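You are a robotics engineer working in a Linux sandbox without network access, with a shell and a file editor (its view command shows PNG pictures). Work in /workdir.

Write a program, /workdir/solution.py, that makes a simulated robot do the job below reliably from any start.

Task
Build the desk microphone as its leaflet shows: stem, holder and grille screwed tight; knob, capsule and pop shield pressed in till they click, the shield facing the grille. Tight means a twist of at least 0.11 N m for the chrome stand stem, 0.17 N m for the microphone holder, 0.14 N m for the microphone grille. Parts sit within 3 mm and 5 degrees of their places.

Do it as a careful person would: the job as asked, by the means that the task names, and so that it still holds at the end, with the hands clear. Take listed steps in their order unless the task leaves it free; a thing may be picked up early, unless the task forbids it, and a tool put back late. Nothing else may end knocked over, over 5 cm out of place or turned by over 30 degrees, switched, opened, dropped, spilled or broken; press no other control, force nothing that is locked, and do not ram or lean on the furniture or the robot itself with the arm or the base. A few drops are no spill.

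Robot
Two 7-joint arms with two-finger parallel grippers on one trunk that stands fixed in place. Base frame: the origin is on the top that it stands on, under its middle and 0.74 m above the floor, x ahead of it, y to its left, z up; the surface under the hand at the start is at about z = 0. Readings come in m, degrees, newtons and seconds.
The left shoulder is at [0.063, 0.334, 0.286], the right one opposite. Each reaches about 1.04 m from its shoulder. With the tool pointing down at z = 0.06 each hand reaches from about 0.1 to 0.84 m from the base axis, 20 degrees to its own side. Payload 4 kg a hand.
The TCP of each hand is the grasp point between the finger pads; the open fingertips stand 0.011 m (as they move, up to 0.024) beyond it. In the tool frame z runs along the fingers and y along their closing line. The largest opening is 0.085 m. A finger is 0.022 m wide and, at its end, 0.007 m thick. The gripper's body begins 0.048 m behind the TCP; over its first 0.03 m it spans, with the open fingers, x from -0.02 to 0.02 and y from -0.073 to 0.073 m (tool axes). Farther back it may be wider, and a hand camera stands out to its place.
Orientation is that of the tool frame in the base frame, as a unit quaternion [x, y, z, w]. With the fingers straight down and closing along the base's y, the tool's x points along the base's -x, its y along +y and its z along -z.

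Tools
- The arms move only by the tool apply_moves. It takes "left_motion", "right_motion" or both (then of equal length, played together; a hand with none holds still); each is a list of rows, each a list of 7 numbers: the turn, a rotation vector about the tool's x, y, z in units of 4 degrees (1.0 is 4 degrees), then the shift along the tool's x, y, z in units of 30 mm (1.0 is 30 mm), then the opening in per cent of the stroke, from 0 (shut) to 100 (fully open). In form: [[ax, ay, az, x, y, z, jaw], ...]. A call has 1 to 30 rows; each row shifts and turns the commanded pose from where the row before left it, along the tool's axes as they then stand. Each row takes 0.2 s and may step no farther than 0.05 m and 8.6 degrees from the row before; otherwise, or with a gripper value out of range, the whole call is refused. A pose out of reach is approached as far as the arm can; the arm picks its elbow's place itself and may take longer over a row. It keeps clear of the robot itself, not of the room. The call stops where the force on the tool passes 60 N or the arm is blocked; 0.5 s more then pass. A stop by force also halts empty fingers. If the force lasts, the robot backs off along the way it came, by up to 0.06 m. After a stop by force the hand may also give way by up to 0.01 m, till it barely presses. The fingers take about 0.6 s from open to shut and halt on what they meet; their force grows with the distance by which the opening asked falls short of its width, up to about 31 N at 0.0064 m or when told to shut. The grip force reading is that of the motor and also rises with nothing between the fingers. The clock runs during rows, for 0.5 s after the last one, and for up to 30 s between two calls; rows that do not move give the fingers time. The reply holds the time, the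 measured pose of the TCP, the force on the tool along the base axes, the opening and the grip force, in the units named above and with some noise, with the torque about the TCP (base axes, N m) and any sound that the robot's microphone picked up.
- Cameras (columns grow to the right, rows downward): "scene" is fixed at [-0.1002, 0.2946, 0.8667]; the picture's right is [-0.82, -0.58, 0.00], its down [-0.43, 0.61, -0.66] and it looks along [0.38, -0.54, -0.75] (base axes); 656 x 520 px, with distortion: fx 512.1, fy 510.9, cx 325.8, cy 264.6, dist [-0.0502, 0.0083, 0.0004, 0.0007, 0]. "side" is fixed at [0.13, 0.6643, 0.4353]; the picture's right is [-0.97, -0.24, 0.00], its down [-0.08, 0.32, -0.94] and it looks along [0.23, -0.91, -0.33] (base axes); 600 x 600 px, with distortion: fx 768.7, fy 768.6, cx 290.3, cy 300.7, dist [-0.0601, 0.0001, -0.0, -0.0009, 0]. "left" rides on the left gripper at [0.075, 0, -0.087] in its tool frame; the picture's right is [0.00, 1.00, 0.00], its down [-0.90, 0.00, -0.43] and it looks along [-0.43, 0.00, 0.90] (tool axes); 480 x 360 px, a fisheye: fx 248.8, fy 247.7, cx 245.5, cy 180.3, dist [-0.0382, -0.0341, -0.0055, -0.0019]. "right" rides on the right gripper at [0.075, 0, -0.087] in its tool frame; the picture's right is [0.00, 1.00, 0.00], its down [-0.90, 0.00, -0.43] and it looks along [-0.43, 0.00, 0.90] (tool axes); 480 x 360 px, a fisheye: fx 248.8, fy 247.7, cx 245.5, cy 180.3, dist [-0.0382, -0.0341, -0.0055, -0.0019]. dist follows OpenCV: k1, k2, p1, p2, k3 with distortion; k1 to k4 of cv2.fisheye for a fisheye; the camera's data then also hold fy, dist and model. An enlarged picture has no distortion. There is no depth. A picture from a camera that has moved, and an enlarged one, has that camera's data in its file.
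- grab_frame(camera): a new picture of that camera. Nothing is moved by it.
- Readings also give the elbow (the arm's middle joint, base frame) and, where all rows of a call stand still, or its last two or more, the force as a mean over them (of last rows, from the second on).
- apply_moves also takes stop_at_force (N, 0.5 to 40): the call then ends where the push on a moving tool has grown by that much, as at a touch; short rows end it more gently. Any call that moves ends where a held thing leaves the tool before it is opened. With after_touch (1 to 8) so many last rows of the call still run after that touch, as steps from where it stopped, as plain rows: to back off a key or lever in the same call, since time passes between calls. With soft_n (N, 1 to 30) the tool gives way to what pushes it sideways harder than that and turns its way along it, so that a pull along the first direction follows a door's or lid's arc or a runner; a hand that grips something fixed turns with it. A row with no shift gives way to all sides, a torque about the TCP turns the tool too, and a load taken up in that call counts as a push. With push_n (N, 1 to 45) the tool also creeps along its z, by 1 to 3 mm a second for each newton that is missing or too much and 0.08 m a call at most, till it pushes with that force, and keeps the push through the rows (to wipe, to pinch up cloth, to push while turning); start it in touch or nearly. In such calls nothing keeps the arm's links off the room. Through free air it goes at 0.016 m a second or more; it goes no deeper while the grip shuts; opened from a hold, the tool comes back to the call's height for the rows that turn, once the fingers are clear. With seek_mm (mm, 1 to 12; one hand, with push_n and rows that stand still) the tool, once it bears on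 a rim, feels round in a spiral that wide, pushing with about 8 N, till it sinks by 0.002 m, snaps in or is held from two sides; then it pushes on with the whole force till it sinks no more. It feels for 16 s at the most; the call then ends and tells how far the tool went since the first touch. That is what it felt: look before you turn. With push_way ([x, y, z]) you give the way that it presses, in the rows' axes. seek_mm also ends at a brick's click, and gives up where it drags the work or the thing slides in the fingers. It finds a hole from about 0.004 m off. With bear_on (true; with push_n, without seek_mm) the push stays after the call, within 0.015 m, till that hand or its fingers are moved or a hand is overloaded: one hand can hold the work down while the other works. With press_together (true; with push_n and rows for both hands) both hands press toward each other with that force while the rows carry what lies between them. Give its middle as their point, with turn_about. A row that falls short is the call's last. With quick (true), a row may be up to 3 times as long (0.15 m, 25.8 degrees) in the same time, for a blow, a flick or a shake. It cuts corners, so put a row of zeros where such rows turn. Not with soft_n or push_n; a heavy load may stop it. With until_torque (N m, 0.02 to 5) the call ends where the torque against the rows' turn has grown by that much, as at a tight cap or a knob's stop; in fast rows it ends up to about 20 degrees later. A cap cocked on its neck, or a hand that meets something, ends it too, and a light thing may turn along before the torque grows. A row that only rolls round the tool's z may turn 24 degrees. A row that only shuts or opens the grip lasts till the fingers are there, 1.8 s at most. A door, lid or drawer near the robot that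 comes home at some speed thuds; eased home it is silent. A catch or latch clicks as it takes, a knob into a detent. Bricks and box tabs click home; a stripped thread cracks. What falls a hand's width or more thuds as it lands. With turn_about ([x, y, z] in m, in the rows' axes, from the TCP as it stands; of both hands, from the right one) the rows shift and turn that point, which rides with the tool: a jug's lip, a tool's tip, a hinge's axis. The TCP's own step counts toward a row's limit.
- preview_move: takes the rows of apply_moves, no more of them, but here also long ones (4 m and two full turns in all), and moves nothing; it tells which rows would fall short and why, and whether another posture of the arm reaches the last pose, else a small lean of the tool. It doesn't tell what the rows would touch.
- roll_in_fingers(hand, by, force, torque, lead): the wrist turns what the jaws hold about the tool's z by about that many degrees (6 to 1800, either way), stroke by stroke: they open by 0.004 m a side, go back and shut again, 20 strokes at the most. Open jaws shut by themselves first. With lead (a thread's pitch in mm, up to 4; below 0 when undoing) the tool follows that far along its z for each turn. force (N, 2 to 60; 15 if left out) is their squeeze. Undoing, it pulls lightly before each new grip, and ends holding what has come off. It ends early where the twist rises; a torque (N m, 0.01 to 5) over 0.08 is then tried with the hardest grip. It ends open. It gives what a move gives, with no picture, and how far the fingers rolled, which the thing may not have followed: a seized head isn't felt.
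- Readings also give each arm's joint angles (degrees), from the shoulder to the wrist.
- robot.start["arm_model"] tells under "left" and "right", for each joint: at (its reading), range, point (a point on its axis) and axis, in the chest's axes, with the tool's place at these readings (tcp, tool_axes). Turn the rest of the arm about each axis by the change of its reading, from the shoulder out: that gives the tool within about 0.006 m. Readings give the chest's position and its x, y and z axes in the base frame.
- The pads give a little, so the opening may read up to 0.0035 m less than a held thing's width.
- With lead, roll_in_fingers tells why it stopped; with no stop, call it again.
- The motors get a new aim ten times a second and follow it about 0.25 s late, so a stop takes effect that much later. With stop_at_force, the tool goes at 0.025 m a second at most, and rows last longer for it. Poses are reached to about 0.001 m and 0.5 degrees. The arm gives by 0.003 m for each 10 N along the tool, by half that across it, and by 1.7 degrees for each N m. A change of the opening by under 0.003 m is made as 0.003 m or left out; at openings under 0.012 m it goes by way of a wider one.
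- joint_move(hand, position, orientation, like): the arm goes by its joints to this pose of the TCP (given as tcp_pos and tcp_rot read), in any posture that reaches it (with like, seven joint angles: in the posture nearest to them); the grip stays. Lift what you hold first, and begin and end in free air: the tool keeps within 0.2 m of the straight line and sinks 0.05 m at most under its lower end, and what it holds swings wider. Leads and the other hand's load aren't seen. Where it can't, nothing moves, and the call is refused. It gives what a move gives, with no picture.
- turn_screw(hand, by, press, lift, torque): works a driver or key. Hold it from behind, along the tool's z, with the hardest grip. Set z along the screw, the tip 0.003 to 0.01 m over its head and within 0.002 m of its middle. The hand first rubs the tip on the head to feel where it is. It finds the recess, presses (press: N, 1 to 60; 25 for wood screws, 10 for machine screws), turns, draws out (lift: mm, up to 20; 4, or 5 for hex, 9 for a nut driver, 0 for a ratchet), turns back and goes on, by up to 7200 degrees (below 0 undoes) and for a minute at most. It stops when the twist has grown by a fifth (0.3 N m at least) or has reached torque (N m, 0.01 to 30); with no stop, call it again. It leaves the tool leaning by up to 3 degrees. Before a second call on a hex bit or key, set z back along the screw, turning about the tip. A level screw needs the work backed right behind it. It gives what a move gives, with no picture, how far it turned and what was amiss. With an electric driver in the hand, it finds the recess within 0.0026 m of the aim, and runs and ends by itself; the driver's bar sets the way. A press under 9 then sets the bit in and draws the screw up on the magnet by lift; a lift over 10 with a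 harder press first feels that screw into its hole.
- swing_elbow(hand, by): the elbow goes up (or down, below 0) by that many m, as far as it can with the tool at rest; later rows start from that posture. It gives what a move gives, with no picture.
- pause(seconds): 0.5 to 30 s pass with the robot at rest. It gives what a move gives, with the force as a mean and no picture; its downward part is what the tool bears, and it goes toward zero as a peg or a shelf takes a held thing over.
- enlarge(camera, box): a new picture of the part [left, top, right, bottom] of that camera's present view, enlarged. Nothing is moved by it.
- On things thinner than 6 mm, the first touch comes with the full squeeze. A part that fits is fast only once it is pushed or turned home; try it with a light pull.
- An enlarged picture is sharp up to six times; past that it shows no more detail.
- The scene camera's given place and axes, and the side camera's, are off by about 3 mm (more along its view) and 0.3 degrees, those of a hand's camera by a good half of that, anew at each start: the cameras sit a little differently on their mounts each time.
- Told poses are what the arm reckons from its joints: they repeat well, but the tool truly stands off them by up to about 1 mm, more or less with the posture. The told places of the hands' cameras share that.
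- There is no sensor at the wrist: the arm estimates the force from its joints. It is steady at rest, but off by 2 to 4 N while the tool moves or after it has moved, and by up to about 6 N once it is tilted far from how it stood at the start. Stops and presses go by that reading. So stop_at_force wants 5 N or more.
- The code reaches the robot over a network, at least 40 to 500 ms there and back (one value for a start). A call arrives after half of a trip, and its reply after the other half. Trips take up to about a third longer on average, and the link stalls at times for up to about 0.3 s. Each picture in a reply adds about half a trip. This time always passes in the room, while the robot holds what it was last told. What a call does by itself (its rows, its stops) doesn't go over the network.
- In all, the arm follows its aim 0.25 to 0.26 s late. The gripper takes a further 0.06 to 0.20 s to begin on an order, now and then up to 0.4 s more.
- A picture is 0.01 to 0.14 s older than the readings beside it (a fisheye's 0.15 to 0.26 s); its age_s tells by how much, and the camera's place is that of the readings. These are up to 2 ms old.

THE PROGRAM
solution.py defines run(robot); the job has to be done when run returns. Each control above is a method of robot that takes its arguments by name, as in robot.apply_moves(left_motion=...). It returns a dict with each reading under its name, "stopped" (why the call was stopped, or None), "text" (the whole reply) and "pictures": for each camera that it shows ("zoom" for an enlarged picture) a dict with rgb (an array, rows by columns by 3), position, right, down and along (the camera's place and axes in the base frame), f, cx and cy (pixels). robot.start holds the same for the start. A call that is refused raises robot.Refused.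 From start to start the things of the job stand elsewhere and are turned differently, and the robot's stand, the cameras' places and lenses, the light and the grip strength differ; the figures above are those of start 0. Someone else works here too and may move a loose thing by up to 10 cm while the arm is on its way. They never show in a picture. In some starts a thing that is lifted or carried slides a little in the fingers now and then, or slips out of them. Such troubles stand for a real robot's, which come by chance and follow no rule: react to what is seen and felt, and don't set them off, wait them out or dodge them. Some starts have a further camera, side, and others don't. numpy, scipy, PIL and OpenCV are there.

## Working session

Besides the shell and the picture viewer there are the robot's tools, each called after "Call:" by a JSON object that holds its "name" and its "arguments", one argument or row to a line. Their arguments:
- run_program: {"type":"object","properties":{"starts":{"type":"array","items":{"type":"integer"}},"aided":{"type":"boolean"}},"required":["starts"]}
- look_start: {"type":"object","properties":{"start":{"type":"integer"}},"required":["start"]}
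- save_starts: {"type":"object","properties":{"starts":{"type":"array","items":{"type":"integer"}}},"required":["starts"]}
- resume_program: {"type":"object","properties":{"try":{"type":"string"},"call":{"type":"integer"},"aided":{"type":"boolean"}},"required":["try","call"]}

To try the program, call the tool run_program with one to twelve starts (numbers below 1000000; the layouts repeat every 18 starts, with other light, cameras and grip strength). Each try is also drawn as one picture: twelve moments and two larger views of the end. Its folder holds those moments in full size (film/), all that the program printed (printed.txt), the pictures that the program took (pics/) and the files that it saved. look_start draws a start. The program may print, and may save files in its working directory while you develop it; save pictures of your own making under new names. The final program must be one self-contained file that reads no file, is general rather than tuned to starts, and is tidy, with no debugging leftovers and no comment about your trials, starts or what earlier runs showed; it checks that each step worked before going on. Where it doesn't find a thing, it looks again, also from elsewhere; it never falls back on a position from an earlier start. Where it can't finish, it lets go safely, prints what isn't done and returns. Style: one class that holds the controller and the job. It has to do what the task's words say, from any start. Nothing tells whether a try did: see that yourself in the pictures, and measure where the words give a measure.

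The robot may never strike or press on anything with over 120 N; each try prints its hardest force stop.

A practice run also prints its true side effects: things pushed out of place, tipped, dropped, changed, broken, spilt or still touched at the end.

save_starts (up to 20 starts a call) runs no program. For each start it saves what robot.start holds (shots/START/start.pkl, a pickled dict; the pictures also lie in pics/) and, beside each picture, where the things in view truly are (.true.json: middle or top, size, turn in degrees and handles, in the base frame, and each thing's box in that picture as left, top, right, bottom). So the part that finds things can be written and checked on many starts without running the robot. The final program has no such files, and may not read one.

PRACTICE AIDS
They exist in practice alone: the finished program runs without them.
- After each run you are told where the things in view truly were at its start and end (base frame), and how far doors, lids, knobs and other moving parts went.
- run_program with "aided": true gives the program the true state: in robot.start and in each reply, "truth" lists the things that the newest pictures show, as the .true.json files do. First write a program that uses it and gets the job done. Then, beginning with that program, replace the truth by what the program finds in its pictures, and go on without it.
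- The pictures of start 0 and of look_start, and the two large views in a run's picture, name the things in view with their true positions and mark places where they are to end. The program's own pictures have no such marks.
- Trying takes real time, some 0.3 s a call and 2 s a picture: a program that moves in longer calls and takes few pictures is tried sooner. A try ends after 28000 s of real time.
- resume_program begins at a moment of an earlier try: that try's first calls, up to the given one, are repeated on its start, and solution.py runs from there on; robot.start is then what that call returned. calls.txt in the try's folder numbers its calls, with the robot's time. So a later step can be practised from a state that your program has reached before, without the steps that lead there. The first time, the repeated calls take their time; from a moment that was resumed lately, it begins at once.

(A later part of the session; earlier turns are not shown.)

```bash
cd /workdir; cat src/dd_search.py src/de_grips.py
```

```text
# ---------------------------------------------------------------- finding things

IN_REACH, TABLE, ROUND_THE_BOARD = np.array([[(-0.1, -1.0), (0.7, 0.63)], [(-0.39, -0.85), (0.39, 0.62)],
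                                             [(-0.26, -0.44), (0.26, 0.44)]])
STANDING, LOOSE = (0.002, 0.002, 0.0005, 0.001, 0.001, 0.02), (0.002, 0.002, 0.0012, 0.05, 0.05, 0.05)


def within(points, area):
    return ((points[..., :2] > area[0]) & (points[..., :2] < area[1])).all(-1)


def band(values, low, high, softness):
    return np.clip(np.minimum(values - low, high - values) / softness + 0.5, 0, 1)


def tint(view, colour):
    """How much each pixel looks like a surface of this colour, from 0 to 1."""
    hue, saturation, value = cv2.split(cv2.cvtColor(softened(view, 0) / 255, cv2.COLOR_RGB2HSV))
    plain = band(saturation, -1, 0.19, 0.08)
    if colour == "metal":
        grey = cv2.GaussianBlur(view.rgb.min(2).astype(np.float32), (0, 0), 0.6)
        contrast = np.abs(grey - cv2.GaussianBlur(grey, (0, 0), 2.5)) / (cv2.GaussianBlur(grey, (0, 0), 5) + 20)
        return band(cv2.GaussianBlur(contrast * plain, (0, 0), 3), 0.04, 9, 0.06)
    return {"orange": band(hue, 8, 28, 4) * band(saturation, 0.53, 2, 0.1),
            "gold": band(hue, 39.5, 62, 4) * band(saturation, 0.27, 2, 0.1),
            "teal": band(hue, 160, 198, 8) * band(saturation, 0.22, 2, 0.1),
            "blue": band(hue, 200, 230, 6) * band(saturation, 0.33, 2, 0.1),
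            "black": plain * band(value, -1, 0.5, 0.4), "grey": plain,
            "unwooden": band(saturation, -1, 0.23, 0.08)}[colour].astype(np.float32)


def patch(view, point, cell, half):
    """The picture round a point, redrawn with pixels that are as wide as a cell there."""
    scale = pixel_size(view, point) / cell
    warp = np.column_stack([scale * np.eye(2), half - scale * project(view, point)])
    smooth = cv2.GaussianBlur(view.rgb, (0, 0), 0.4 / scale) if scale < 0.8 else view.rgb
    size = (2 * half + 1,) * 2
    return SimpleNamespace(rgb=cv2.warpAffine(smooth, warp, size, borderMode=cv2.BORDER_REPLICATE), f=view.f * scale,
                           centre=warp @ [*view.centre, 1], place=view.place, blurred={}, blinds=(),
                           covered=cv2.warpAffine(hand_mask(view), warp, size, flags=cv2.INTER_NEAREST, borderValue=1))


def edge_maps(view):
    """For eight directions, how clearly an edge that faces that way passes each pixel."""
    image = softened(view, 0)
    brightness = cv2.GaussianBlur(image.mean(2), (0, 0), 3) + 20
    right, down = (cv2.Sobel(image, cv2.CV_32F, dx, 1 - dx) / 8 for dx in (1, 0))
    contrast = [np.linalg.norm(right * c + down * s, axis=2) / brightness for c, s, _ in map(heading, np.arange(8) * 22.5)]
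    maps = []
    for k in range(8):
        clear = np.maximum(contrast[k] - 1.5 * contrast[k - 4], 0).astype(np.float32)
        clear = cv2.GaussianBlur(clear / (clear + 0.06), (0, 0), 0.7)
        maps.append(1.5 * (clear - 0.5 * cv2.GaussianBlur(clear, (0, 0), 4)))
    return np.array(maps)


def matches(model, places, views, span):
    """Each pose slid level by up to a span to where it best explains the pictures, with a score; the best first."""
    cell = min(max(model.size / 32, 0.0006), 0.002)
    reach = int(span / cell)
    shifts = cell * np.stack(np.meshgrid(*[np.arange(-reach, reach + 1)] * 2, [0]), -1).reshape(-1, 3)
    point = np.mean([transform(place, model.middle) for place in places], 0)
    scores = np.zeros((len(places), len(shifts)))
    for view in views:
        small = patch(view, point, cell, int((1.25 * model.size + span) / cell) + 12)
        maps = np.concatenate([edge_maps(small), tint(small, model.colour)[None]]) * (small.covered == 0)
        margin = reach + 4
        windows = sliding_window_view(np.pad(maps, ((0, 0), (margin, margin), (margin, margin))).astype(np.float32),
                                      (2 * margin + 1,) * 2, (1, 2))
        small.covered = np.zeros_like(small.covered)
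        for place, total in zip(places, scores):
            _, pixels, normals = outline(model, place, small, 3 * cell)
            ways = np.round(np.arctan2(normals[:, 1], normals[:, 0]) * 8 / np.pi).astype(int) % 8
            pixels = np.round(pixels).astype(int)
            inside = np.clip(np.round(project(small, transform(place, model.inside))), 0, len(small.rgb) - 1).astype(int)
            found = windows[ways, pixels[:, 1], pixels[:, 0]].sum(0) / max(len(ways), 10)
            found *= 0.3 + 0.7 * np.sqrt(windows[8, inside[:, 1], inside[:, 0]].mean(0))
            middle = transform(place, model.middle)
            moved = project(small, middle + shifts) - project(small, middle) + margin
            total += sample(found.astype(np.float32), moved.reshape(2 * reach + 1, -1, 2)).ravel() / len(views)
    ranked = np.argsort(-scores.max(1))
    return [(scores[k].max(), shifted(places[k], shifts[scores[k].argmax()])) for k in ranked]


def likeness(model, place, views):
    """How well a thing at this pose explains the pictures, by its edges and its colour, from 0 to 1."""
    colours, middle = [], transform(place, model.middle)
    for view in views:
        small = patch(view, middle, 0.0007, int(model.size / 0.0007) + 12)
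        inside = transform(place, model.inside)
        pixels = project(small, inside)
        shown = in_sight(small, pixels) & ~hidden(view.place[:3, 3], inside, view.blinds)
        colours += list(sample(tint(small, model.colour), pixels)[shown, 0])
    if len(colours) < 5:
        return 0.0
    step = max(0.00025, 0.8 * min(pixel_size(view, middle) for view in views))
    return evidence(model, place, views, step) * min(0.25 + 1.5 * np.mean(colours), 1)


def sightings(model, views, height, known):
    """Points at this height where the pictures show a blot of a thing's colour and size; the clearest first."""
    found = []
    for view in views:
        width = 0.4 * model.size / pixel_size(view, on_level(view, view.centre, height))
        shrink = max(int(width / 3), 1)
        taken = hand_mask(view) | shadow(view, [solid.corners for solid in known + view.robot])
        shown = cv2.blur(tint(view, model.colour) * (cv2.dilate(taken, np.ones((15, 15))) == 0), (shrink, shrink))
        shown = shown[shrink // 2::shrink, shrink // 2::shrink]
        blots = cv2.GaussianBlur(shown, (0, 0), width / shrink) - 0.7 * cv2.GaussianBlur(shown, (0, 0), 3 * width / shrink)
        rows, columns = np.nonzero((blots == cv2.dilate(blots, np.ones((7, 7)))) & (blots > 0.03))
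        found += zip(blots[rows, columns], on_level(view, np.column_stack([columns, rows]) * shrink + shrink // 2, height))
    points = []
    for _, point in sorted(found, key=score, reverse=True):
        if within(point, IN_REACH) and all(np.linalg.norm(point - other) > 0.5 * model.size + 0.008 for other in points):
            points.append(point)
    return points


def facing(views, point, obstacles=(), most=3):
    """Of the pictures that show the point, a few from different places."""
    def off_centre(view):
        return np.linalg.norm(project(view, point) - np.array(view.rgb.shape[1::-1]) / 2)

    chosen = []
    for view in sorted(views, key=off_centre):
        if (in_sight(view, project(view, point[None]))[0] and not hidden(view.place[:3, 3], point[None], obstacles)[0]
                and all(gap(view.place, other.place)[0] > 0.02 for other in chosen)):
            chosen.append(view)
    return chosen[:most]


def facing_shield(views, place):
    return [view for height in (0.04, DISC_AT) for view in facing(views, transform(place, height * UP), most=2)]


def attitudes(name):
    """The ways that a part may rest: on its foot, on its head, on its side, or leaning on an edge."""
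    tilts = [(0, 1), (12, 6), (25, 10), (45, 16)] if name == "disc" else [(0, 1), (180, 1), (90, 40)]
    tilts += {"ring": [(20, 10), (160, 10)], "stem": [(75, 30), (105, 30)]}.get(name, [])
    return [frame(np.cos(np.radians(tilt)) * UP + np.sin(np.radians(tilt)) * heading(way), UP + 0.01 * heading(0))
            for tilt, count in tilts for way in np.arange(count) * 360 / count]


def best_match(model, places, views, span, spread, known=()):
    """The likeness and pose of the best fit that comes from sliding these poses, of those clear of known solids."""
    tried, best = [], (0.0, None)
    for _, place in matches(model, places, views, span)[:30]:
        if clearance(transform(place, model.inside)[None], 0.0, known)[0] > -0.004 and all(
                gap(place, other)[1] > 12 or abs(place[2, 3] - other[2, 3]) > 0.006 for other in tried):
            tried.append(place)
            place = fit(model, place, views, spread, coarsest=min(model.size / 90, 0.001))
            best = max(best, (likeness(model, place, views), place), key=score)
        if len(tried) == 4:
            break
    return best


def end_for_end(model, place):
    return place @ pose(model.middle, turn((1, 0, 0), 180)) @ pose(-model.middle)


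def polished(model, seen, place, views):
    """The best likeness and pose that fitting anew from all round a pose gives, also with the thing end for end."""
    for _ in range(3):
        flipped = end_for_end(model, place)
        starts = [shifted(start, distance * way) for way in CIRCLE[::2]
                  for start, distance in ((place, 0.005), (flipped, 0.004), (flipped, 0.009))]
        starts += [shifted(place, distance * unit(view.place[:3, 3] - place[:3, 3]))
                   for view in views for distance in (-0.012, -0.006, 0.006, 0.012)]
        fits = [fit(model, start, views, LOOSE) for start in starts]
        scores = [likeness(model, option, views) for option in fits]
        if max(scores) < seen + 0.01:
            break
        seen, place = max(scores), fits[int(np.argmax(scores))]
    return seen, place


def spun_shield(place, views, ways=(0, 20, -20, 40, -40, 60, -60, 80, -80)):
    """The likeness and pose of a shield whose rod is at about this place, whichever way its disc faces."""
    model, spread = MODELS["shield"], (0.003, 0.003, 0.0015, 0.03, 0.03, 0.15)
    fits = [fit(model, place @ pose(rotation=turn(UP, way)), views, spread, place[:3, :3], coarsest=0.001) for way in ways]
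    return max(((likeness(model, option, views), option) for option in fits), key=score)


def whole_shield(disc, views):
    """The likeness and pose of a fallen shield, from its disc and the dark line that leads away from it."""
    turns = np.array([disc[:3, :3] @ frame(heading(way) + np.radians(pitch) * UP, UP)
                      for way in np.arange(0, 360, 0.75) for pitch in range(-12, 13, 2)])
    places = np.array([pose(middle_of("disc", disc) - DISC_AT * rotation[:, 2], rotation) for rotation in turns])
    stripes = carried_by(places, np.array([(0, y, z) for y in (0, -0.013, 0.013) for z in np.linspace(0.018, 0.12, 12)]))
    darkness = np.zeros(len(places))
    for view in views:
        pixels = project(view, stripes)
        if in_sight(view, pixels).any():
            dark = sample(tint(view, "black"), pixels).reshape(-1, 3, 12)
            darkness += (in_sight(view, pixels).reshape(-1, 3, 12).all(1) * (dark[:, 0] - dark[:, 1:].max(1))).sum(1)
    tried = []
    for place in places[np.argsort(-darkness)[:200]]:
        if len(tried) < 3 and all(gap(place, other)[1] > 5 for other in tried):
            tried.append(place)
    return max((spun_shield(place, facing_shield(views, place), [0]) for place in tried), key=score)


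def find_base(views, known, with_knob=False):
    model, best = MODELS["base"], (0.0, None)
    marks = [(SHAPES["knob"], pose(SEATS["knob"].at)) if with_knob else model.lathes[2], model.lathes[3]]
    for point in sightings(model, views, BOARD_TOP + BASE_TOP, known)[:4]:
        shown = facing(views, point)
        seen, place = best_match(model, [pose([*point[:2], BOARD_TOP])], shown, 0.05, STANDING) if shown else best
        if seen > best[0]:
            turned = [place @ pose(rotation=turn(UP, way)) for way in range(0, 360, 3)]
            details = SimpleNamespace(**{**vars(model), "lathes": marks})
            place = max(turned, key=lambda option: evidence(details, option, shown, 0.0008))
            best = seen, fit(model, place, shown, STANDING)
    return best


def find_leaflet(views):
    """The leaflet's pose, from the front edge and the ends of the broad sheet of paper on the top."""
    xs, ys = np.meshgrid(np.arange(0.3, 0.7, 0.004), np.arange(-0.6, 0.5, 0.004), indexing="ij")
    grid, paper, seen = np.stack([xs, ys, 0 * xs], -1), 0 * xs, 0 * xs + 1e-9
    for view in views:
        pixels = project(view, grid)
        paper += in_sight(view, pixels) * sample(tint(view, "unwooden"), pixels)[..., 0]
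        seen += in_sight(view, pixels)
    behind = cv2.blur((paper / seen).astype(np.float32), (1, 7))
    step = np.roll(behind, -4, 0) - np.roll(behind, 4, 0)
    step[:4] = step[-4:] = 0
    row, column = np.unravel_index(cv2.blur(step, (105, 1), borderType=cv2.BORDER_CONSTANT).argmax(), xs.shape)
    shown = [view for view in views if in_sight(view, project(view, grid[row, max(column - 50, 0):column + 50])).sum() > 25]
    places = [pose(grid[row, column], turn(UP, way)) for way in np.arange(-12, 12.1, 1)]
    return best_match(MODELS["leaflet"], places, shown, 0.04, STANDING) if shown else (0.0, None)


def find_cloth(views):
    """Points on the top that lie under cloth."""
    grid = np.stack(np.meshgrid(np.arange(0, 0.7, 0.02), np.arange(-0.7, 0.7, 0.02), [0.005]), -1).reshape(-1, 3)
    cloth, seen = np.zeros((2, len(grid)))
    for view in views:
        pixels = project(view, grid)
        cloth += in_sight(view, pixels) * sample(cv2.blur(tint(view, "blue"), (15, 15)), pixels)[:, 0]
        seen += in_sight(view, pixels)
    return grid[cloth > 0.7 * np.maximum(seen, 1)]


# ---------------------------------------------------------------- grips

# For each part: the width that the pads close on, the stretch of its height that they may take, and how high
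# over its foot the fingertips stand when it is held from above to be fitted.
GRIPS = {name: SimpleNamespace(width=width / 1000, low=low / 1000, high=high / 1000, tips=tips / 1000)
         for name, (width, low, high, tips) in dict(
             knob=(22, 0, 16, 3), stem=(18, 22, 55, 30), holder=(51, 13, 46, 22), body=(42, 20, 85, 60),
             ring=(56, 0, 11, 2.5), capsule=(24.5, 12, 26, 11.5), grille=(41, 12, 38, 15), shield=(6, 0, 0, 212)).items()}
FINGER_ROOM, HOVER, WIDE_OF_BODY, SIDE_APPROACH, COLLAR_WIDTH = 0.012, 0.07, 0.065, 0.13, 0.0148


def grips_from_above(name):
    """Tool poses in a part's frame that hold it along its axis, and their costs."""
    grip = GRIPS[name]
    ways = (90, 270) if name == "shield" else range(0, 360, 15)
    rises = np.repeat([0, 0.002, 0.004], len(ways))
    return np.array([pose((grip.tips + rise + fingertip(grip.width)) * UP, pointing_down(way))
                     for rise, way in zip(rises, cycle(ways))]), 300 * rises


def standing_way(grip, tilt):
    """Which way is up in a part's frame when it is set down from a grip, with its axis at this tilt."""
    return np.cos(np.radians(tilt)) * UP - np.sin(np.radians(tilt)) * unit(grip[:3, 2] * [1, 1, 0])


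def overhang(name, grips, spheres, tilt):
    """How far the hand comes under the lowest point of a part that it sets down at this tilt, for grips alike in turn."""
    up = standing_way(grips[0], tilt)
    lowest = ((carried_by(grips, spheres) - MODELS[name].middle) @ up - spheres[:, 3]).min(1)
    return -lowest - depth_below(name, frame(up).T)


def all_round(place, grips, costs):
    """These grips, alike in turn, at each spin about the part's axis in which the hand comes from above."""
    found, found_costs = [grips[:0]], [costs[:0]]
    for way in range(0, 360, 15) if len(grips) else ():
        spun = pose(rotation=turn(UP, way)) @ grips
        pointing = place[:3, :3] @ spun[0, :3, :3]
        slant, roll = angle_between(pointing[:, 2], -UP), abs(angle_between(pointing[:, 1], UP) - 90)
        if slant < 66 and roll < 33:
            found.append(spun)
            found_costs.append(costs + (slant / 50) ** 4 + roll / 15)
    return np.concatenate(found), np.concatenate(found_costs)


def leaning_grips(name, place, tilt):
    """Tool poses in a part's frame that can take it as it rests and set it down at this tilt, and their costs."""
    grip, shape, along = GRIPS[name], SHAPES[name], np.arange(-0.03, 0.03, 0.001)
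    spheres = hand_spheres(grip.width, grip.width + FINGER_ROOM)
    drop = 0.003 if tilt == 90 or name in ("knob", "ring") else -0.0015
    heights = np.arange(grip.low - 0.01, grip.high + 0.01, max(0.0015, (grip.high - grip.low) / 12))
    asides, heights = (a.reshape(-1, 1) for a in np.meshgrid(np.arange(-0.009, 0.01, 0.0015), heights))
    found = []
    for lean in (lean for lean in range(-165, 181, 15) if abs(abs(lean) - tilt) <= 60):
        cos, sin, _ = heading(lean)
        x, z, level = asides * cos + along * sin, asides * sin - along * cos, heights + along
        touched = (np.abs(x) < 0.009) & (z < 0.009) & (z > -0.026)
        holding = touched & (level > grip.low) & (level < grip.high)
        contact = 0.001 * holding.sum(1)
        sound = contact >= min(0.009, 0.4 * (grip.high - grip.low))
        if shape.radius > grip.width / 2 + 0.0004:
            sound &= ~(touched & (level < grip.low)).any(1)
        rotation = pointing_down(0) @ turn((0, 1, 0), lean)
        offsets = asides * [cos, 0, sin] + (fingertip(grip.width) - 0.011) * UP
        tools = np.array([pose(spot, rotation) for spot in heights * UP - offsets @ rotation.T])
        under = overhang(name, tools, spheres, tilt)
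        sound &= (under < drop) & (clearance(carried_by(tools, PALM), PALM[:, 3], solids(name, pose())) > 0.004)
        cost = (100 * np.maximum(0.02 - contact, 0) + 200 * np.maximum(0.004 + under, 0) + 30 * np.abs(asides[:, 0])
                + 30 * np.abs((level * holding).sum(1) / np.maximum(holding.sum(1), 1) - shape.height / 2)
                + ((abs(lean) - tilt) / 50) ** 4)
        found.append(all_round(place, tools[sound], cost[sound]))
    return [np.concatenate(column) for column in zip(*found)]


def grips_by_the_ends(name, place):
    """Tool poses in the frame of a lying part that hold it between its foot and its top, and their costs."""
    height = SHAPES[name].height
    asides, depths = (a.ravel() for a in np.meshgrid([-0.004, -0.002, 0, 0.002, 0.004], [0.004, 0.006, 0.008]))
    tools = np.array([pose((depth - fingertip(height), aside, height / 2), frame((1, 0, 0), (0, 1, 0)))
                      for aside, depth in zip(asides, depths)])
    return all_round(place, tools, 150 * (np.abs(asides) + 0.008 - depths))


def grips_on_the_collar(place):
    """Tool poses in the frame of a fallen shield that hold its collar, slanting from its head, and their costs."""
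    found = []
    for lean in (-75, -60, -45, 45, 60, 75):
        rotation = pointing_down(0) @ turn((0, 1, 0), lean)
        side = np.sign(rotation[0, 2])
        corner = rotation @ [PAD_HALF_WIDTH * np.sign(rotation[0, 0]) * side, 0, fingertip(COLLAR_WIDTH)]
        heights, depths = (a.ravel() for a in np.meshgrid([0.038, 0.043], [0.005, 0.0065, 0.009]))
        tools = np.array([pose([side * depth, 0, height] - corner, rotation) for height, depth in zip(heights, depths)])
        tools, costs = all_round(place, tools, 200 * (0.009 - depths) + 100 * (heights - 0.038))
        clear = clearance(carried_by(tools, PALM), PALM[:, 3], solids("shield", pose())) > 0.008
        found.append((tools[clear], costs[clear]))
    return [np.concatenate(column) for column in zip(*found)]


def grip_choices(name, place):
    """Sets of grips to try in turn: the tilt to set the part down at, the width held, the tool poses and their costs.

    A tilt of None stands for the grip from above with which the part is fitted.
    """
    width, tilt = GRIPS[name].width, angle_between(place[:3, 2], UP)
    if tilt < 35:
        yield None, width, *grips_from_above(name)
    if name == "shield":
        yield 0, COLLAR_WIDTH, *grips_on_the_collar(place)
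    else:
        for goal in (0, 90, 180):
            yield goal, width, *leaning_grips(name, place, goal)
        if 60 < tilt < 120 and SHAPES[name].height < FULL_OPENING - FINGER_ROOM:
            yield 90, SHAPES[name].height, *grips_by_the_ends(name, place)


def grips_on_the_waist(body):
    """Tool poses that hold the standing body from the side, between the ring and the grille, and their costs."""
    tools, costs = [], []
    for way, slant, camera in product(range(0, 360, 10), (0, 8, 16), (UP, -UP)):
        pointing = unit(heading(way) - np.tan(np.radians(slant)) * UP)
        tools.append(pose(transform(body, 0.063 * UP) - 0.008 * pointing, frame(pointing, camera)))
        costs.append(slant / 16)
    return np.array(tools), np.array(costs)


def squeezed(name, place):
    """A part's pose in the tool frame once the pads have centred it and set it square to them."""
    by_the_ends = abs(place[1, 2]) > 0.7
    rotation = frame(place[:3, 2] * ([0, 1, 0] if by_the_ends else [1, 0, 1]), place[:3, 0])
    return pose(middle_of(name, place) * [1, 0, 1] - rotation @ MODELS[name].middle, rotation)


def way_out(tool):
    """The way up that keeps a thing midway between the pads."""
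    closing = tool[..., :3, 1]
    return unit(UP - closing * closing[..., 2:])


def drawn_back(tools, distance):
    return tools @ pose(-distance * UP)


def backed_off(tools, distance):
    tools = np.array(tools)
    tools[..., :3, 3] += distance * way_out(tools)
    return tools
```

```bash
cd /workdir; cat src/e_control.py
```

```text
# ---------------------------------------------------------------- the robot and its job

TALLEST_THING, STAIR, STEADYING_HAND = 0.28, 0.02, "left"
CERTAIN, PLAIN, SURE, LIKELY = 0.4, 0.33, 0.25, 0.17


def require(condition, otherwise):
    if not condition:
        raise RuntimeError(otherwise)


class MicrophoneBuilder:
    """Drives both arms and their cameras, and does the job with them."""

    def __init__(self, robot):
        self.robot = robot
        self.state = dict(robot.start)
        chest = pose(self.state["chest position"], frame(self.state["chest axes"][2], self.state["chest axes"][0]))
        self.arms = {hand: arm_chain(self.state["arm_model"][hand], chest) for hand in HANDS}
        self.lenses = {hand: robot.start["pictures"][hand] for hand in HANDS}
        self.mount_error = {hand: np.eye(4) for hand in HANDS}
        self.aim = {hand: self.tool(hand) for hand in HANDS}
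        self.jaws = {hand: FULL_OPENING for hand in HANDS}
        self.load = {hand: None for hand in HANDS}
        self.way_back = {hand: None for hand in HANDS}
        self.things, self.clutter, self.decoys, self.fastened, self.fitted = {}, [], [], [], []
        self.settled, self.heard, self.sides = True, "", cycle((0, 180, 90, 270))

    # ------------------------------------------------------------ readings and plain moves

    def call(self, control, **arguments):
        reply = getattr(self.robot, control)(**arguments)
        self.state.update(reply)
        self.heard += " ".join(line for line in reply["text"].splitlines() if line.startswith("heard"))
        if control not in ("enlarge", "preview_move"):
            self.settled = control == "pause"
        if any(self.load.values()):
            require("left the tool" not in (reply["stopped"] or ""), "a part slipped out of the fingers")
        return reply

    def tool(self, hand):
        return pose(self.state[hand + "_tcp_pos"], Rotation.from_quat(self.state[hand + "_tcp_rot"]).as_matrix())

    def joints(self, hand):
        return np.array(self.state[hand + "_joint angles"], float)

    def width(self, hand):
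        return self.state[hand + "_gripper_width"]

    def settle(self):
        if not self.settled:
            self.call("pause", seconds=0.5)

    def upthrust(self, hand):
        self.settle()
        return self.state[hand + "_ft_force"][2]

    def row(self, hand, swing=(0, 0, 0), shift=(0, 0, 0)):
        opening = float(np.clip(100 * self.jaws[hand] / FULL_OPENING, 0, 100))
        return [float(a) / 4 for a in swing] + [float(s) / 0.03 for s in shift] + [opening]

    def rows_to(self, hand, target, speed):
        start = self.aim[hand]
        distance, angle = gap(start, target)
        swing = np.degrees(Rotation.from_matrix(start[:3, :3].T @ target[:3, :3]).as_rotvec())
        count = int(np.ceil(max(distance / (0.2 * speed), angle / 8, 1)))
        step = (target[:3, 3] - start[:3, 3]) / count
        return [self.row(hand, swing / count, step @ blend(start, target, k / count)[:3, :3]) for k in range(count)]

    def line(self, hand, target, speed=0.18, **options):
        """Moves the tool in a straight line; tells whether it got there without a stop."""
        rows = self.rows_to(hand, target, speed)
        start = self.aim[hand]
        for first in range(0, len(rows), 30):
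            if self.call("apply_moves", **{hand + "_motion": rows[first:first + 30]}, **options)["stopped"]:
                way = target[:3, 3] - start[:3, 3]
                share = (self.tool(hand)[:3, 3] - start[:3, 3]) @ way / max(way @ way, 1e-12)
                self.aim[hand] = blend(start, target, np.clip(share, 0, 1)) if way @ way > 1e-6 else self.tool(hand)
                return False
        distance, angle = gap(self.tool(hand), target)
        arrived = distance < 0.008 and angle < 3
        self.aim[hand] = target if arrived else self.tool(hand)
        return arrived

    def trim(self, hand, target, tolerance=0.0004):
        """Takes out what the arm falls short of a pose that it was sent to."""
        for _ in range(3):
            self.settle()
            error = target[:3, 3] - self.tool(hand)[:3, 3]
            if not tolerance < np.linalg.norm(error) < 0.004:
                break
            self.line(hand, shifted(self.aim[hand], 0.8 * error))

    def set_jaws(self, hand, opening):
        self.jaws[hand] = opening
        self.call("apply_moves", **{hand + "_motion": [self.row(hand)]})

    # ------------------------------------------------------------ planned moves

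    def robot_solids(self, hand, alone=False):
        """The robot's stand, and unless this hand is taken to be alone, the other arm."""
        found = [cylinder((0, 0, 0), (0, 0, 0.075), 0.052), box(pose(), (-0.12, -0.032, 0.07), (0.072, 0.032, 0.11)),
                 cylinder((0, 0, 0.1), (-0.27, 0, 1.1), 0.03)]
        for side, arm in self.arms.items():
            found.append(cylinder(arm.point[0] * [1, 1, 0], arm.point[0] * [1, 1, 0] + 0.34 * UP, 0.052))
            if side != hand and not alone:
                points = forward(arm, self.joints(side)[None])[1][0]
                found += [cylinder(points[1], points[3] + 0.05 * unit(points[3] - points[1]), 0.065),
                          cylinder(points[3], points[5] + 0.05 * unit(points[5] - points[3]), 0.06),
                          box(self.tool(side), (-0.06, -0.075, -0.36), (0.105, 0.075, -0.03)),
                          box(self.tool(side), (-0.012, -0.057, -0.03), (0.012, 0.057, 0.024))]
        return found

    def known(self, *ignore):
        return [solid for name, place in self.things.items() if name not in ignore for solid in solids(name, place)]

    def obstacles(self, hand, *ignore, alone=False):
        """Everything that this hand has to keep clear of."""
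        top = box(pose(), (-1, -2, -1), (2, 2, 0 if "leaflet" in self.things else TALLEST_THING))
        return [top] + self.robot_solids(hand, alone) + self.known(*ignore) + self.clutter

    def envelope(self, hand, *openings):
        """Spheres in the tool frame round the hand and what it carries."""
        spheres = hand_spheres(*(openings or [self.width(hand)]))
        if self.load[hand]:
            spheres = np.vstack([spheres, part_spheres(self.load[hand].name, self.load[hand].place)])
        return spheres

    def room(self, hand, joints, spheres, obstacles):
        """The least room round the hand and round the limbs, for rows of joint angles."""
        tools, points, _ = forward(self.arms[hand], joints)
        centres = carried_by(tools, spheres)
        limbs, radii = limb_spheres(points)
        own = np.linalg.norm(centres[:, :len(PALM), None] - limbs[:, None, :4], axis=-1)
        own = (own - spheres[:len(PALM), 3, None] - radii[:4]).min((1, 2))
        return clearance(centres, spheres[:, 3], obstacles), np.minimum(clearance(limbs, radii, obstacles), own)

    def best_postures(self, hand, tools, alone=False):
        """For each tool pose the least awkward posture that keeps the limbs clear, and its cost."""
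        arm = self.arms[hand]
        joints, reached = postures(arm, tools)
        cost = np.where(reached, strain(arm, joints), np.inf)
        cost += 0.004 * np.abs(joints - self.joints(hand)).max(-1)
        usable = np.isfinite(cost)
        if usable.any():
            limbs = self.room(hand, joints[usable], PALM, self.obstacles(hand, alone=alone))[1]
            cost[usable] += np.where(limbs > 0.015, np.clip(0.05 - limbs, 0, None) * 30, np.inf)
        best = cost.argmin(1)
        return joints[np.arange(len(tools)), best], cost[np.arange(len(tools)), best]

    def stairs(self, hand, joints, spheres, obstacles):
        """The postures that follow from this one as the tool goes straight up, as far as they are sound and clear."""
        arm, steps = self.arms[hand], [joints]
        target = forward(arm, joints[None])[0]
        while target[0, 2, 3] < 0.47:
            target[0, 2, 3] += STAIR
            (higher,), (reached,) = solve_joints(arm, target, steps[-1][None], 4)
            if not reached or np.abs(higher - steps[-1]).max() > 14 or abs(higher[5]) < 8 or np.isinf(strain(arm, higher)):
                break
            steps.append(higher)
        at_hand, at_limbs = self.room(hand, np.array(steps), spheres, obstacles)
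        clear = (at_hand > min(0.004, at_hand[0] - 0.002)) & (at_limbs > min(0.012, at_limbs[0] - 0.003))
        return np.array(steps)[np.logical_and.accumulate(clear)]

    def route(self, hand, start, goal):
        """How far to go straight up from a posture, and the postures to swing through to straight over another."""
        arm, obstacles, spheres = self.arms[hand], self.obstacles(hand), self.envelope(hand)
        up, down = (self.stairs(hand, end, spheres, obstacles) for end in (start, goal))
        heights = forward(arm, np.array([start, goal]))[0][:, 2, 3]
        levels = np.unique([np.clip(np.ceil((height - heights) / STAIR), 0, [len(up) - 1, len(down) - 1])
                            for height in (0, 0.1, 0.14, 0.19, 0.25, 0.32, 0.4, 0.48)], axis=0).astype(int)
        tight = (-np.inf, None)
        for level, corners in crossings(arm, up[levels[:, 0]], down[levels[:, 1]], bool(self.load[hand])):
            at_hand, at_limbs = self.room(hand, between(corners), spheres, obstacles)
            if passable(at_hand) and passable(at_limbs):
                way = STAIR * levels[level, 0], corners
                if at_hand.min() > 0.025:
                    return way
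                tight = max(tight, (at_hand.min() + np.minimum(at_hand, 0.025).mean(), way), key=score)
        return tight[1]

    def swing_to(self, hand, goal):
        """Goes by the joints, in hops short enough for the tool to stay near the straight line."""
        arm, start = self.arms[hand], self.joints(hand)
        for hops in range(1, 11):
            path = forward(arm, np.linspace(start, goal, 10 * hops + 1))[0][:, :3, 3]
            pieces = [path[10 * k:10 * k + 11] for k in range(hops)]
            bulge = max(np.linalg.norm(piece - np.linspace(piece[0], piece[-1], 11), axis=1).max() for piece in pieces)
            sag = max(piece[[0, -1], 2].min() - piece[:, 2].min() for piece in pieces)
            if bulge < (0.012 if self.load[hand] else 0.1) and sag < 0.03:
                break
        return all(self.hop(hand, joints) for joints in np.linspace(start, goal, hops + 1)[1:])

    def hop(self, hand, joints, halvings=3):
        target = forward(self.arms[hand], joints[None])[0][0]
        try:
            stopped = self.call("joint_move", hand=hand, position=target[:3, 3].tolist(), like=joints.tolist(),
                                orientation=Rotation.from_matrix(target[:3, :3]).as_quat().tolist())["stopped"]
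        except self.robot.Refused:
            return halvings > 0 and all(self.hop(hand, end, halvings - 1) for end in ((self.joints(hand) + joints) / 2, joints))
        self.aim[hand] = self.tool(hand) if stopped else target
        return not stopped

    def travel(self, hand, target, joints):
        """Takes the tool to a pose in the given posture; plans anew where the arm climbs in a posture of its own."""
        for _ in range(3):
            way = self.route(hand, self.joints(hand), joints)
            if way is None or (way[0] and not self.line(hand, shifted(self.aim[hand], way[0] * UP))):
                break
            if np.abs(self.joints(hand) - way[1][0]).max() < 12:
                return (all(self.swing_to(hand, corner) for corner in way[1][1:])
                        and (np.allclose(self.aim[hand], target, atol=2e-4) or self.line(hand, target)))
        return False

    def reach(self, hand, tools, costs=0.0, margin=0.02):
        """Takes the tool to the cheapest of these poses that it can get to; tells which, or None."""
        tools, spheres = np.array(tools), self.envelope(hand)
        free = np.flatnonzero(clearance(carried_by(tools, spheres), spheres[:, 3], self.obstacles(hand)) > margin)
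        if len(free):
            joints, cost = self.best_postures(hand, tools[free])
            cost += np.broadcast_to(costs, len(tools))[free]
            for k in np.argsort(cost)[:8]:
                if np.isfinite(cost[k]) and self.travel(hand, tools[free[k]], joints[k]):
                    return free[k]
        return None

    def park(self, hand):
        """Puts a hand out to its own side, where it is in nobody's way."""
        side = np.sign(self.arms[hand].point[0, 1])
        if self.tool(hand)[1, 3] * side < 0.58 or self.tool(hand)[2, 3] < 0.35:
            places = [pose((0.2, side * 0.66, 0.4), pointing_down(way)) for way in range(0, 360, 30)]
            require(self.reach(hand, places) is not None, f"the {hand} arm finds no way to its side")

    def use(self, hand):
        self.park(HANDS[hand == "left"])

    def roll(self, hand, wrist):
        """Turns the last joint alone to this angle, if there is room for it."""
        goal = np.array([*self.joints(hand)[:6], wrist])
        room = self.room(hand, between([self.joints(hand), goal]), self.envelope(hand), self.obstacles(hand))
        return min(room[0].min(), room[1].min()) > 0.012 and self.swing_to(hand, goal)

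    # ------------------------------------------------------------ pictures

    def camera(self, hand):
        return self.tool(hand) @ CAMERA_MOUNT @ self.mount_error[hand]

    def shoot(self, hand, point, radius, blinds=()):
        """An enlarged picture of the ball round a point, or None if the camera does not face it.

        The blinds are solids behind which no edges are looked for.
        """
        self.settle()
        lens, load = self.lenses[hand], self.load[hand]
        local = transform(inverse(self.camera(hand)), point)
        if angle_between(local, UP) > 55:
            return None
        centre = lens_pixel(lens, local)
        half = max(lens["f"] * np.arctan(radius / np.linalg.norm(local)), 36)
        size = np.array(lens["rgb"].shape[1::-1])
        low, high = np.clip(centre - half, 0, size), np.clip(centre + half, 0, size)
        if (high - low).min() < 20:
            return None
        picture = self.call("enlarge", camera=hand, box=[int(v) for v in (*low, *high)])["pictures"]["zoom"]
        told = pose(picture["position"], frame(picture["along"], picture["right"]))
        return SimpleNamespace(rgb=picture["rgb"], f=picture["f"], centre=np.array([picture["cx"], picture["cy"]]),
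                               told=told, place=told @ self.mount_error[hand], tool=told @ inverse(CAMERA_MOUNT),
                               opening=self.width(hand), robot=self.robot_solids(hand), blinds=blinds, blurred={}, covered=None,
                               carried=[solid.corners for solid in solids(load.name, load.place)] if load else [])
```

```bash
cd /workdir; cat src/f_find.py; cat src/i_job.py src/z_run.py
```

```text
    def overview(self, way):
        """Pictures of the whole work area from four places high above it, with the cameras on this side."""
        views = []
        for hand in sorted(HANDS, key=lambda hand: abs(self.tool(hand)[1, 3])):
            self.use(hand)
            for y in {"left": (0.33, 0.08), "right": (-0.17, -0.42, -0.7)[:2 + ("board" in self.things)]}[hand]:
                stations = [pose((x, y, 0.44), pointing_down(way)) for x in (0.34, 0.39)]
                if self.reach(hand, stations, [0, 5]) is not None:
                    views += [self.shoot(hand, np.array([x, y + aside, 0]), 0.17) for x in (0.17, 0.42) for aside in (-0.12, 0.12)]
        return [view for view in views if view]

    def calibrate(self, hand):
        """Learns how a camera sits on its hand by rolling it over the base; tells where that hand has the base."""
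        self.use(hand)
        base, views = self.things["base"], []
        over = [pose(base[:3, 3] + height * UP, pointing_down(way)) for height in (0.16, 0.2) for way in range(0, 360, 30)]
        require(self.reach(hand, over, np.repeat([0, 3], 12)) is not None, f"the {hand} hand cannot get over the base")
        for wrist in np.sign(self.joints(hand)[6] + 0.01) * np.array([120, 0, -120]):
            if self.roll(hand, wrist):
                views.append(self.shoot(hand, middle_of("base", base), 0.1))
        require(len(views) > 1, f"the {hand} wrist has no room to roll over the base")
        for coarsest in (0.0008, 0.0003):
            base = fit(MODELS["base"], base, views, (0.002, 0.002, 0.0003, 0.001, 0.001, 0.01),
                       mount_spread=(0.0015,) * 3 + (0.003,) * 3, coarsest=coarsest)
        require(likeness(MODELS["base"], base, views) > SURE, f"the {hand} camera does not see the base clearly")
        self.mount_error[hand] = inverse(views[0].told) @ views[0].place
        return base

    def put_base(self, place):
        """Takes the base, with all that is fitted on it, to stand level on the board at this place."""
        self.things["base"] = pose([*place[:2, 3], BOARD_TOP], frame(UP, place[:3, 0]))
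        self.things.update({name: self.seat(name) for name in self.fitted})

    def seat(self, name):
        return self.things["base"] @ pose(SEATS[name].at)

    def built(self, *ignore):
        """Solids that cover the parts fitted so far."""
        return [solid for name in self.fitted if name not in ignore for solid in solids(name, self.things[name])]

    def survey(self):
        """Finds the leaflet, the base, its board and the parts, and calibrates both cameras."""
        views = []
        for _ in range(3):
            views += self.overview(next(self.sides))
            seen, leaflet = find_leaflet(views)
            found, base = find_base(views, solids("leaflet", leaflet)) if seen > LIKELY else (0, None)
            if found > SURE:
                break
        require(found > SURE, "the leaflet and the base are not to be seen")
        self.put_base(base)
        board = fit(MODELS["board"], self.things["base"] @ pose(-BASE_ON_BOARD), views, STANDING)
        cloth = find_cloth(views)
        self.clutter = [heap(cloth, 0.05)] if len(cloth) > 10 else []
        self.things.update(leaflet=leaflet, wall=pose((board[0, 3] + 0.4, 0, 0)), board=board)
        self.locate(views)
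        bases = [self.calibrate(hand) for hand in sorted(HANDS, key=lambda hand: abs(self.tool(hand)[1, 3]))]
        self.put_base(blend(*bases, 0.5))
        self.things["board"] = pose([*(board + self.things["base"] - base)[:2, 3], 0], frame(UP, board[:3, 0]))

    def ground(self, points):
        """The height of what a thing would rest on at these points."""
        on_board = within(transform(inverse(self.things["board"]), points), [(-0.115, -0.3), (0.115, 0.3)])
        on_base = np.linalg.norm((points - self.things["base"][:3, 3])[..., :2], axis=-1) < 0.08
        return on_board * BOARD_TOP + on_base * BASE_TOP

    def match_near(self, name, point, views, span):
        """The likeness and pose of a loose part that rests within a span of a point."""
        levels = np.unique(self.ground(point + (span + 0.6 * MODELS[name].size) * CIRCLE))
        places = [resting(name, rotation, [*point[:2], level]) for rotation in attitudes(name) for level in levels]
        return best_match(MODELS[name], places, views, span, LOOSE, self.known(name, "board") + self.robot_solids("left", alone=True))

    def doubts(self, name, place):
        """How often a closer look has not shown a part at this place."""
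        return sum(other == name and np.linalg.norm(point - middle_of(name, place)) < 0.03 for other, point in self.decoys)

    def candidates(self, name, views):
        """Yields the likeness and pose of each thing that may be this loose part, and whether it was seen from one side only."""
        if name == "shield":
            for place in (self.things["board"] @ pose(STAND_AT), self.seat(name)):
                yield *spun_shield(place, facing_shield(views, place)), False
        mark, tried = name if name in SHAPES else "disc", []
        blinds = self.known(name, "board", "wall", "base") + self.robot_solids("left", alone=True)
        for masks in (self.known(name, "board", "wall"), self.known(name, "board", "wall", "base")):
            points = sightings(MODELS[mark], views, 0.006 + 0.7 * min(MODELS[mark].lathes[0][0].profile.max(0)), masks)
            points = [point for point in points if within(transform(inverse(self.things["board"]), point), TABLE)
                      and all(np.linalg.norm(point - other) > 0.005 for other in tried)]
            for point, shown in [(point, shown) for point in points[:20] if (shown := facing(views, point, blinds))][:7]:
                tried.append(point)
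                seen, place = self.match_near(mark, point, shown, 0.012 + 0.5 * MODELS[mark].size)
                if seen > LIKELY:
                    yield *((seen, place) if name in SHAPES else whole_shield(place, views)), len(shown) < 2

    def match_anywhere(self, name, views):
        """The pose of the most credible sighting of a loose part, or None."""
        best = (0.0, None)
        for seen, place, one_sided in self.candidates(name, views):
            if seen > LIKELY:
                astray = not within(transform(inverse(self.things["board"]), middle_of(name, place)), ROUND_THE_BOARD)
                best = max(best, (seen * 0.7 ** (astray + one_sided + 2 * self.doubts(name, place)), place), key=score)
            if best[0] > CERTAIN:
                break
        return best[1]

    def locate(self, views):
        """Finds the loose parts in pictures of the whole work area."""
        loose = [name for name in ("shield", *SHAPES) if name not in self.fitted]
        for name in loose:
            self.things.pop(name, None)
        for name in loose:
            place = self.match_anywhere(name, views)
            if place is not None:
                self.things[name] = place

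    def look_round(self, wanted=None):
        """Finds the base and all loose parts anew, and looks from other sides until the wanted one is among them."""
        for _ in range(4):
            views = self.overview(next(self.sides))
            seen, base = find_base(views, solids("leaflet", self.things["leaflet"]), "knob" in self.fitted)
            if seen > SURE and gap(base, self.things["base"])[0] > 0.004:
                self.put_base(base)
            self.locate(views)
            if wanted is None or wanted in self.things:
                return
        require(False, f"the {wanted} is not to be seen")

    def vantages(self, name, views):
        """Tool poses from which a camera sees all of a part, well away from where these pictures were taken."""
        middle, size = middle_of(name, self.things[name]), MODELS[name].size
        marks, blinds = middle + 0.6 * min(size, 0.03) * CIRCLE[::4], self.obstacles("left", name, "board", alone=True)[1:]
        tools, costs = [], []
        for height, lead, way in product((0.1, 0.14, 0.19, 0.26), (0, -0.075, 0.06), range(0, 360, 30)):
            tool = pose(middle + (height + 0.5 * size) * UP + lead * heading(way), pointing_down(way))
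            eye = (tool @ CAMERA_MOUNT)[:3, 3]
            if all(angle_between(eye - middle, view.place[:3, 3] - middle) > 22 for view in views):
                tools.append(tool)
                costs.append(15 * height + 10 * abs(lead) + 2 * hidden(eye, marks, blinds).sum())
        return np.array(tools), np.array(costs)

    def close_looks(self, name):
        """Yields close and wide pictures of where a part is taken to be: from two sides, then from a third as well."""
        tools, costs = self.vantages(name, [])
        hand = min(HANDS, key=lambda hand: (self.best_postures(hand, tools[::5], alone=True)[1] + costs[::5]).min()
                   + abs(self.tool(hand)[1, 3]))
        self.use(hand)
        self.set_jaws(hand, FULL_OPENING)
        middle, close, wide = middle_of(name, self.things[name]), [], []
        while len(close) < 3 and self.reach(hand, *self.vantages(name, close)) is not None:
            close.append(self.shoot(hand, middle, MODELS[name].size + 0.02, self.built()))
            if name not in self.fastened:
                wide.append(self.shoot(hand, middle, 0.16))
            if len(close) > 1:
                yield close, wide
        require(len(close) > 1, f"no camera can get near the {name}")

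    def examine(self, name):
        """Looks at a loose part closely; tells whether it and its neighbours are still there."""
        model, place = MODELS[name], self.things[name]
        middle = middle_of(name, place)
        for views, wide in self.close_looks(name):
            if name in SHAPES:
                place = fit(model, place, views, LOOSE)
                seen, place = max((likeness(model, place, views), place), self.match_near(name, middle, views, 0.018), key=score)
                seen, place = polished(model, seen, place, views)
            else:
                seen, place = spun_shield(place, views)
            if not LIKELY < seen < CERTAIN:
                break
        missing = [other for other in SHAPES if other != name and not self.still_there(other, wide)]
        if seen > SURE:
            self.things[name] = self.squared(name, place, views) if name in SHAPES else place
        else:
            missing.append(name)
        self.decoys += [(other, middle_of(other, self.things[other])) for other in missing]
        return not missing

    def find_on_seat(self, name):
        """The pose of a part that is on or just over its seat, or None."""
        model, seat, elsewhere = MODELS[name], self.seat(name), self.things.get(name)
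        self.things[name] = seat
        for views, _ in self.close_looks(name):
            fits = [fit(model, shifted(seat, rise * UP), views, LOOSE) for rise in np.arange(0, SEATS[name].entry + 0.004, 0.004)]
            seen, place = max(((likeness(model, option, views), option) for option in fits), key=score)
            if name == "shield":
                seen, place = spun_shield(place, views)
            if seen > PLAIN:
                self.things[name] = place
                return place
        del self.things[name]
        self.things.update({} if elsewhere is None else {name: elsewhere})
        return None

    def squared(self, name, place, views):
        """A part's pose, set level on the ground where the pictures agree that it rests so."""
        tilt, middle = angle_between(place[:3, 2], UP), middle_of(name, place)
        level = min((0, BOARD_TOP, BOARD_TOP + BASE_TOP), key=lambda z: abs(middle[2] - depth_below(name, place[:3, :3]) - z))
        if min(tilt, 180 - tilt) < 4 and abs(middle[2] - MODELS[name].middle[2] - level) < 0.003:
            place = resting(name, frame(np.sign(place[2, 2]) * UP), np.array([*middle[:2], level]))
            return fit(MODELS[name], place, views, (0.001, 0.001, 0.0003, 1e-4, 1e-4, 1e-4), coarsest=0.0002)
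        return pose(place[:3, 3], frame(place[:3, 2], UP))

    def still_there(self, name, views):
        """False if pictures that show all of a loose part's place do not show the part."""
        if name in self.fitted or name not in self.things or self.doubts(name, self.things[name]):
            return True
        model, place, blinds = MODELS[name], self.things[name], self.known(name, "board", "base")
        marks = transform(place, model.inside[::6])
        views = [view for view in views if in_sight(view, project(view, marks)).all()
                 and not hidden(view.place[:3, 3], marks, blinds + view.robot).any()]
        return not views or likeness(model, fit(model, place, views, LOOSE, coarsest=0.0006), views) > 0.1

    # ------------------------------------------------------------ the whole job

    def attempt(self, step, *arguments):
        """Runs a step and tells whether it worked."""
        try:
            step(*arguments)
        except (RuntimeError, self.robot.Refused) as trouble:
            print(f"Trouble: {trouble}.")
            return False
        return True

    def put_straight_down(self, hand):
        """The last resort for a part in the fingers: lowers it till it touches something, and opens."""
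        self.line(hand, shifted(self.aim[hand], -self.tool(hand)[2, 3] * UP), stop_at_force=6)
        self.let_go(hand, self.tool(hand) @ self.load[hand].place)

    def stand_clear(self):
        self.attempt(self.empty_hands)
        for hand in HANDS:
            if self.load[hand]:
                self.attempt(self.put_straight_down, hand)
        for hand in sorted(HANDS, key=lambda hand: abs(self.tool(hand)[1, 3])):
            self.attempt(self.park, hand)

    def build(self):
        if any(self.attempt(self.survey) for _ in range(3)):
            for name in SEATS:
                if name not in self.fitted and not self.attempt(self.fit_part, name):
                    break
        self.stand_clear()
        undone = [name for name in SEATS if name not in self.fitted]
        print(f"Not done: fitting the {', '.join(undone)}." if undone else "The microphone is built.")


def run(robot):
    MicrophoneBuilder(robot).build()
```

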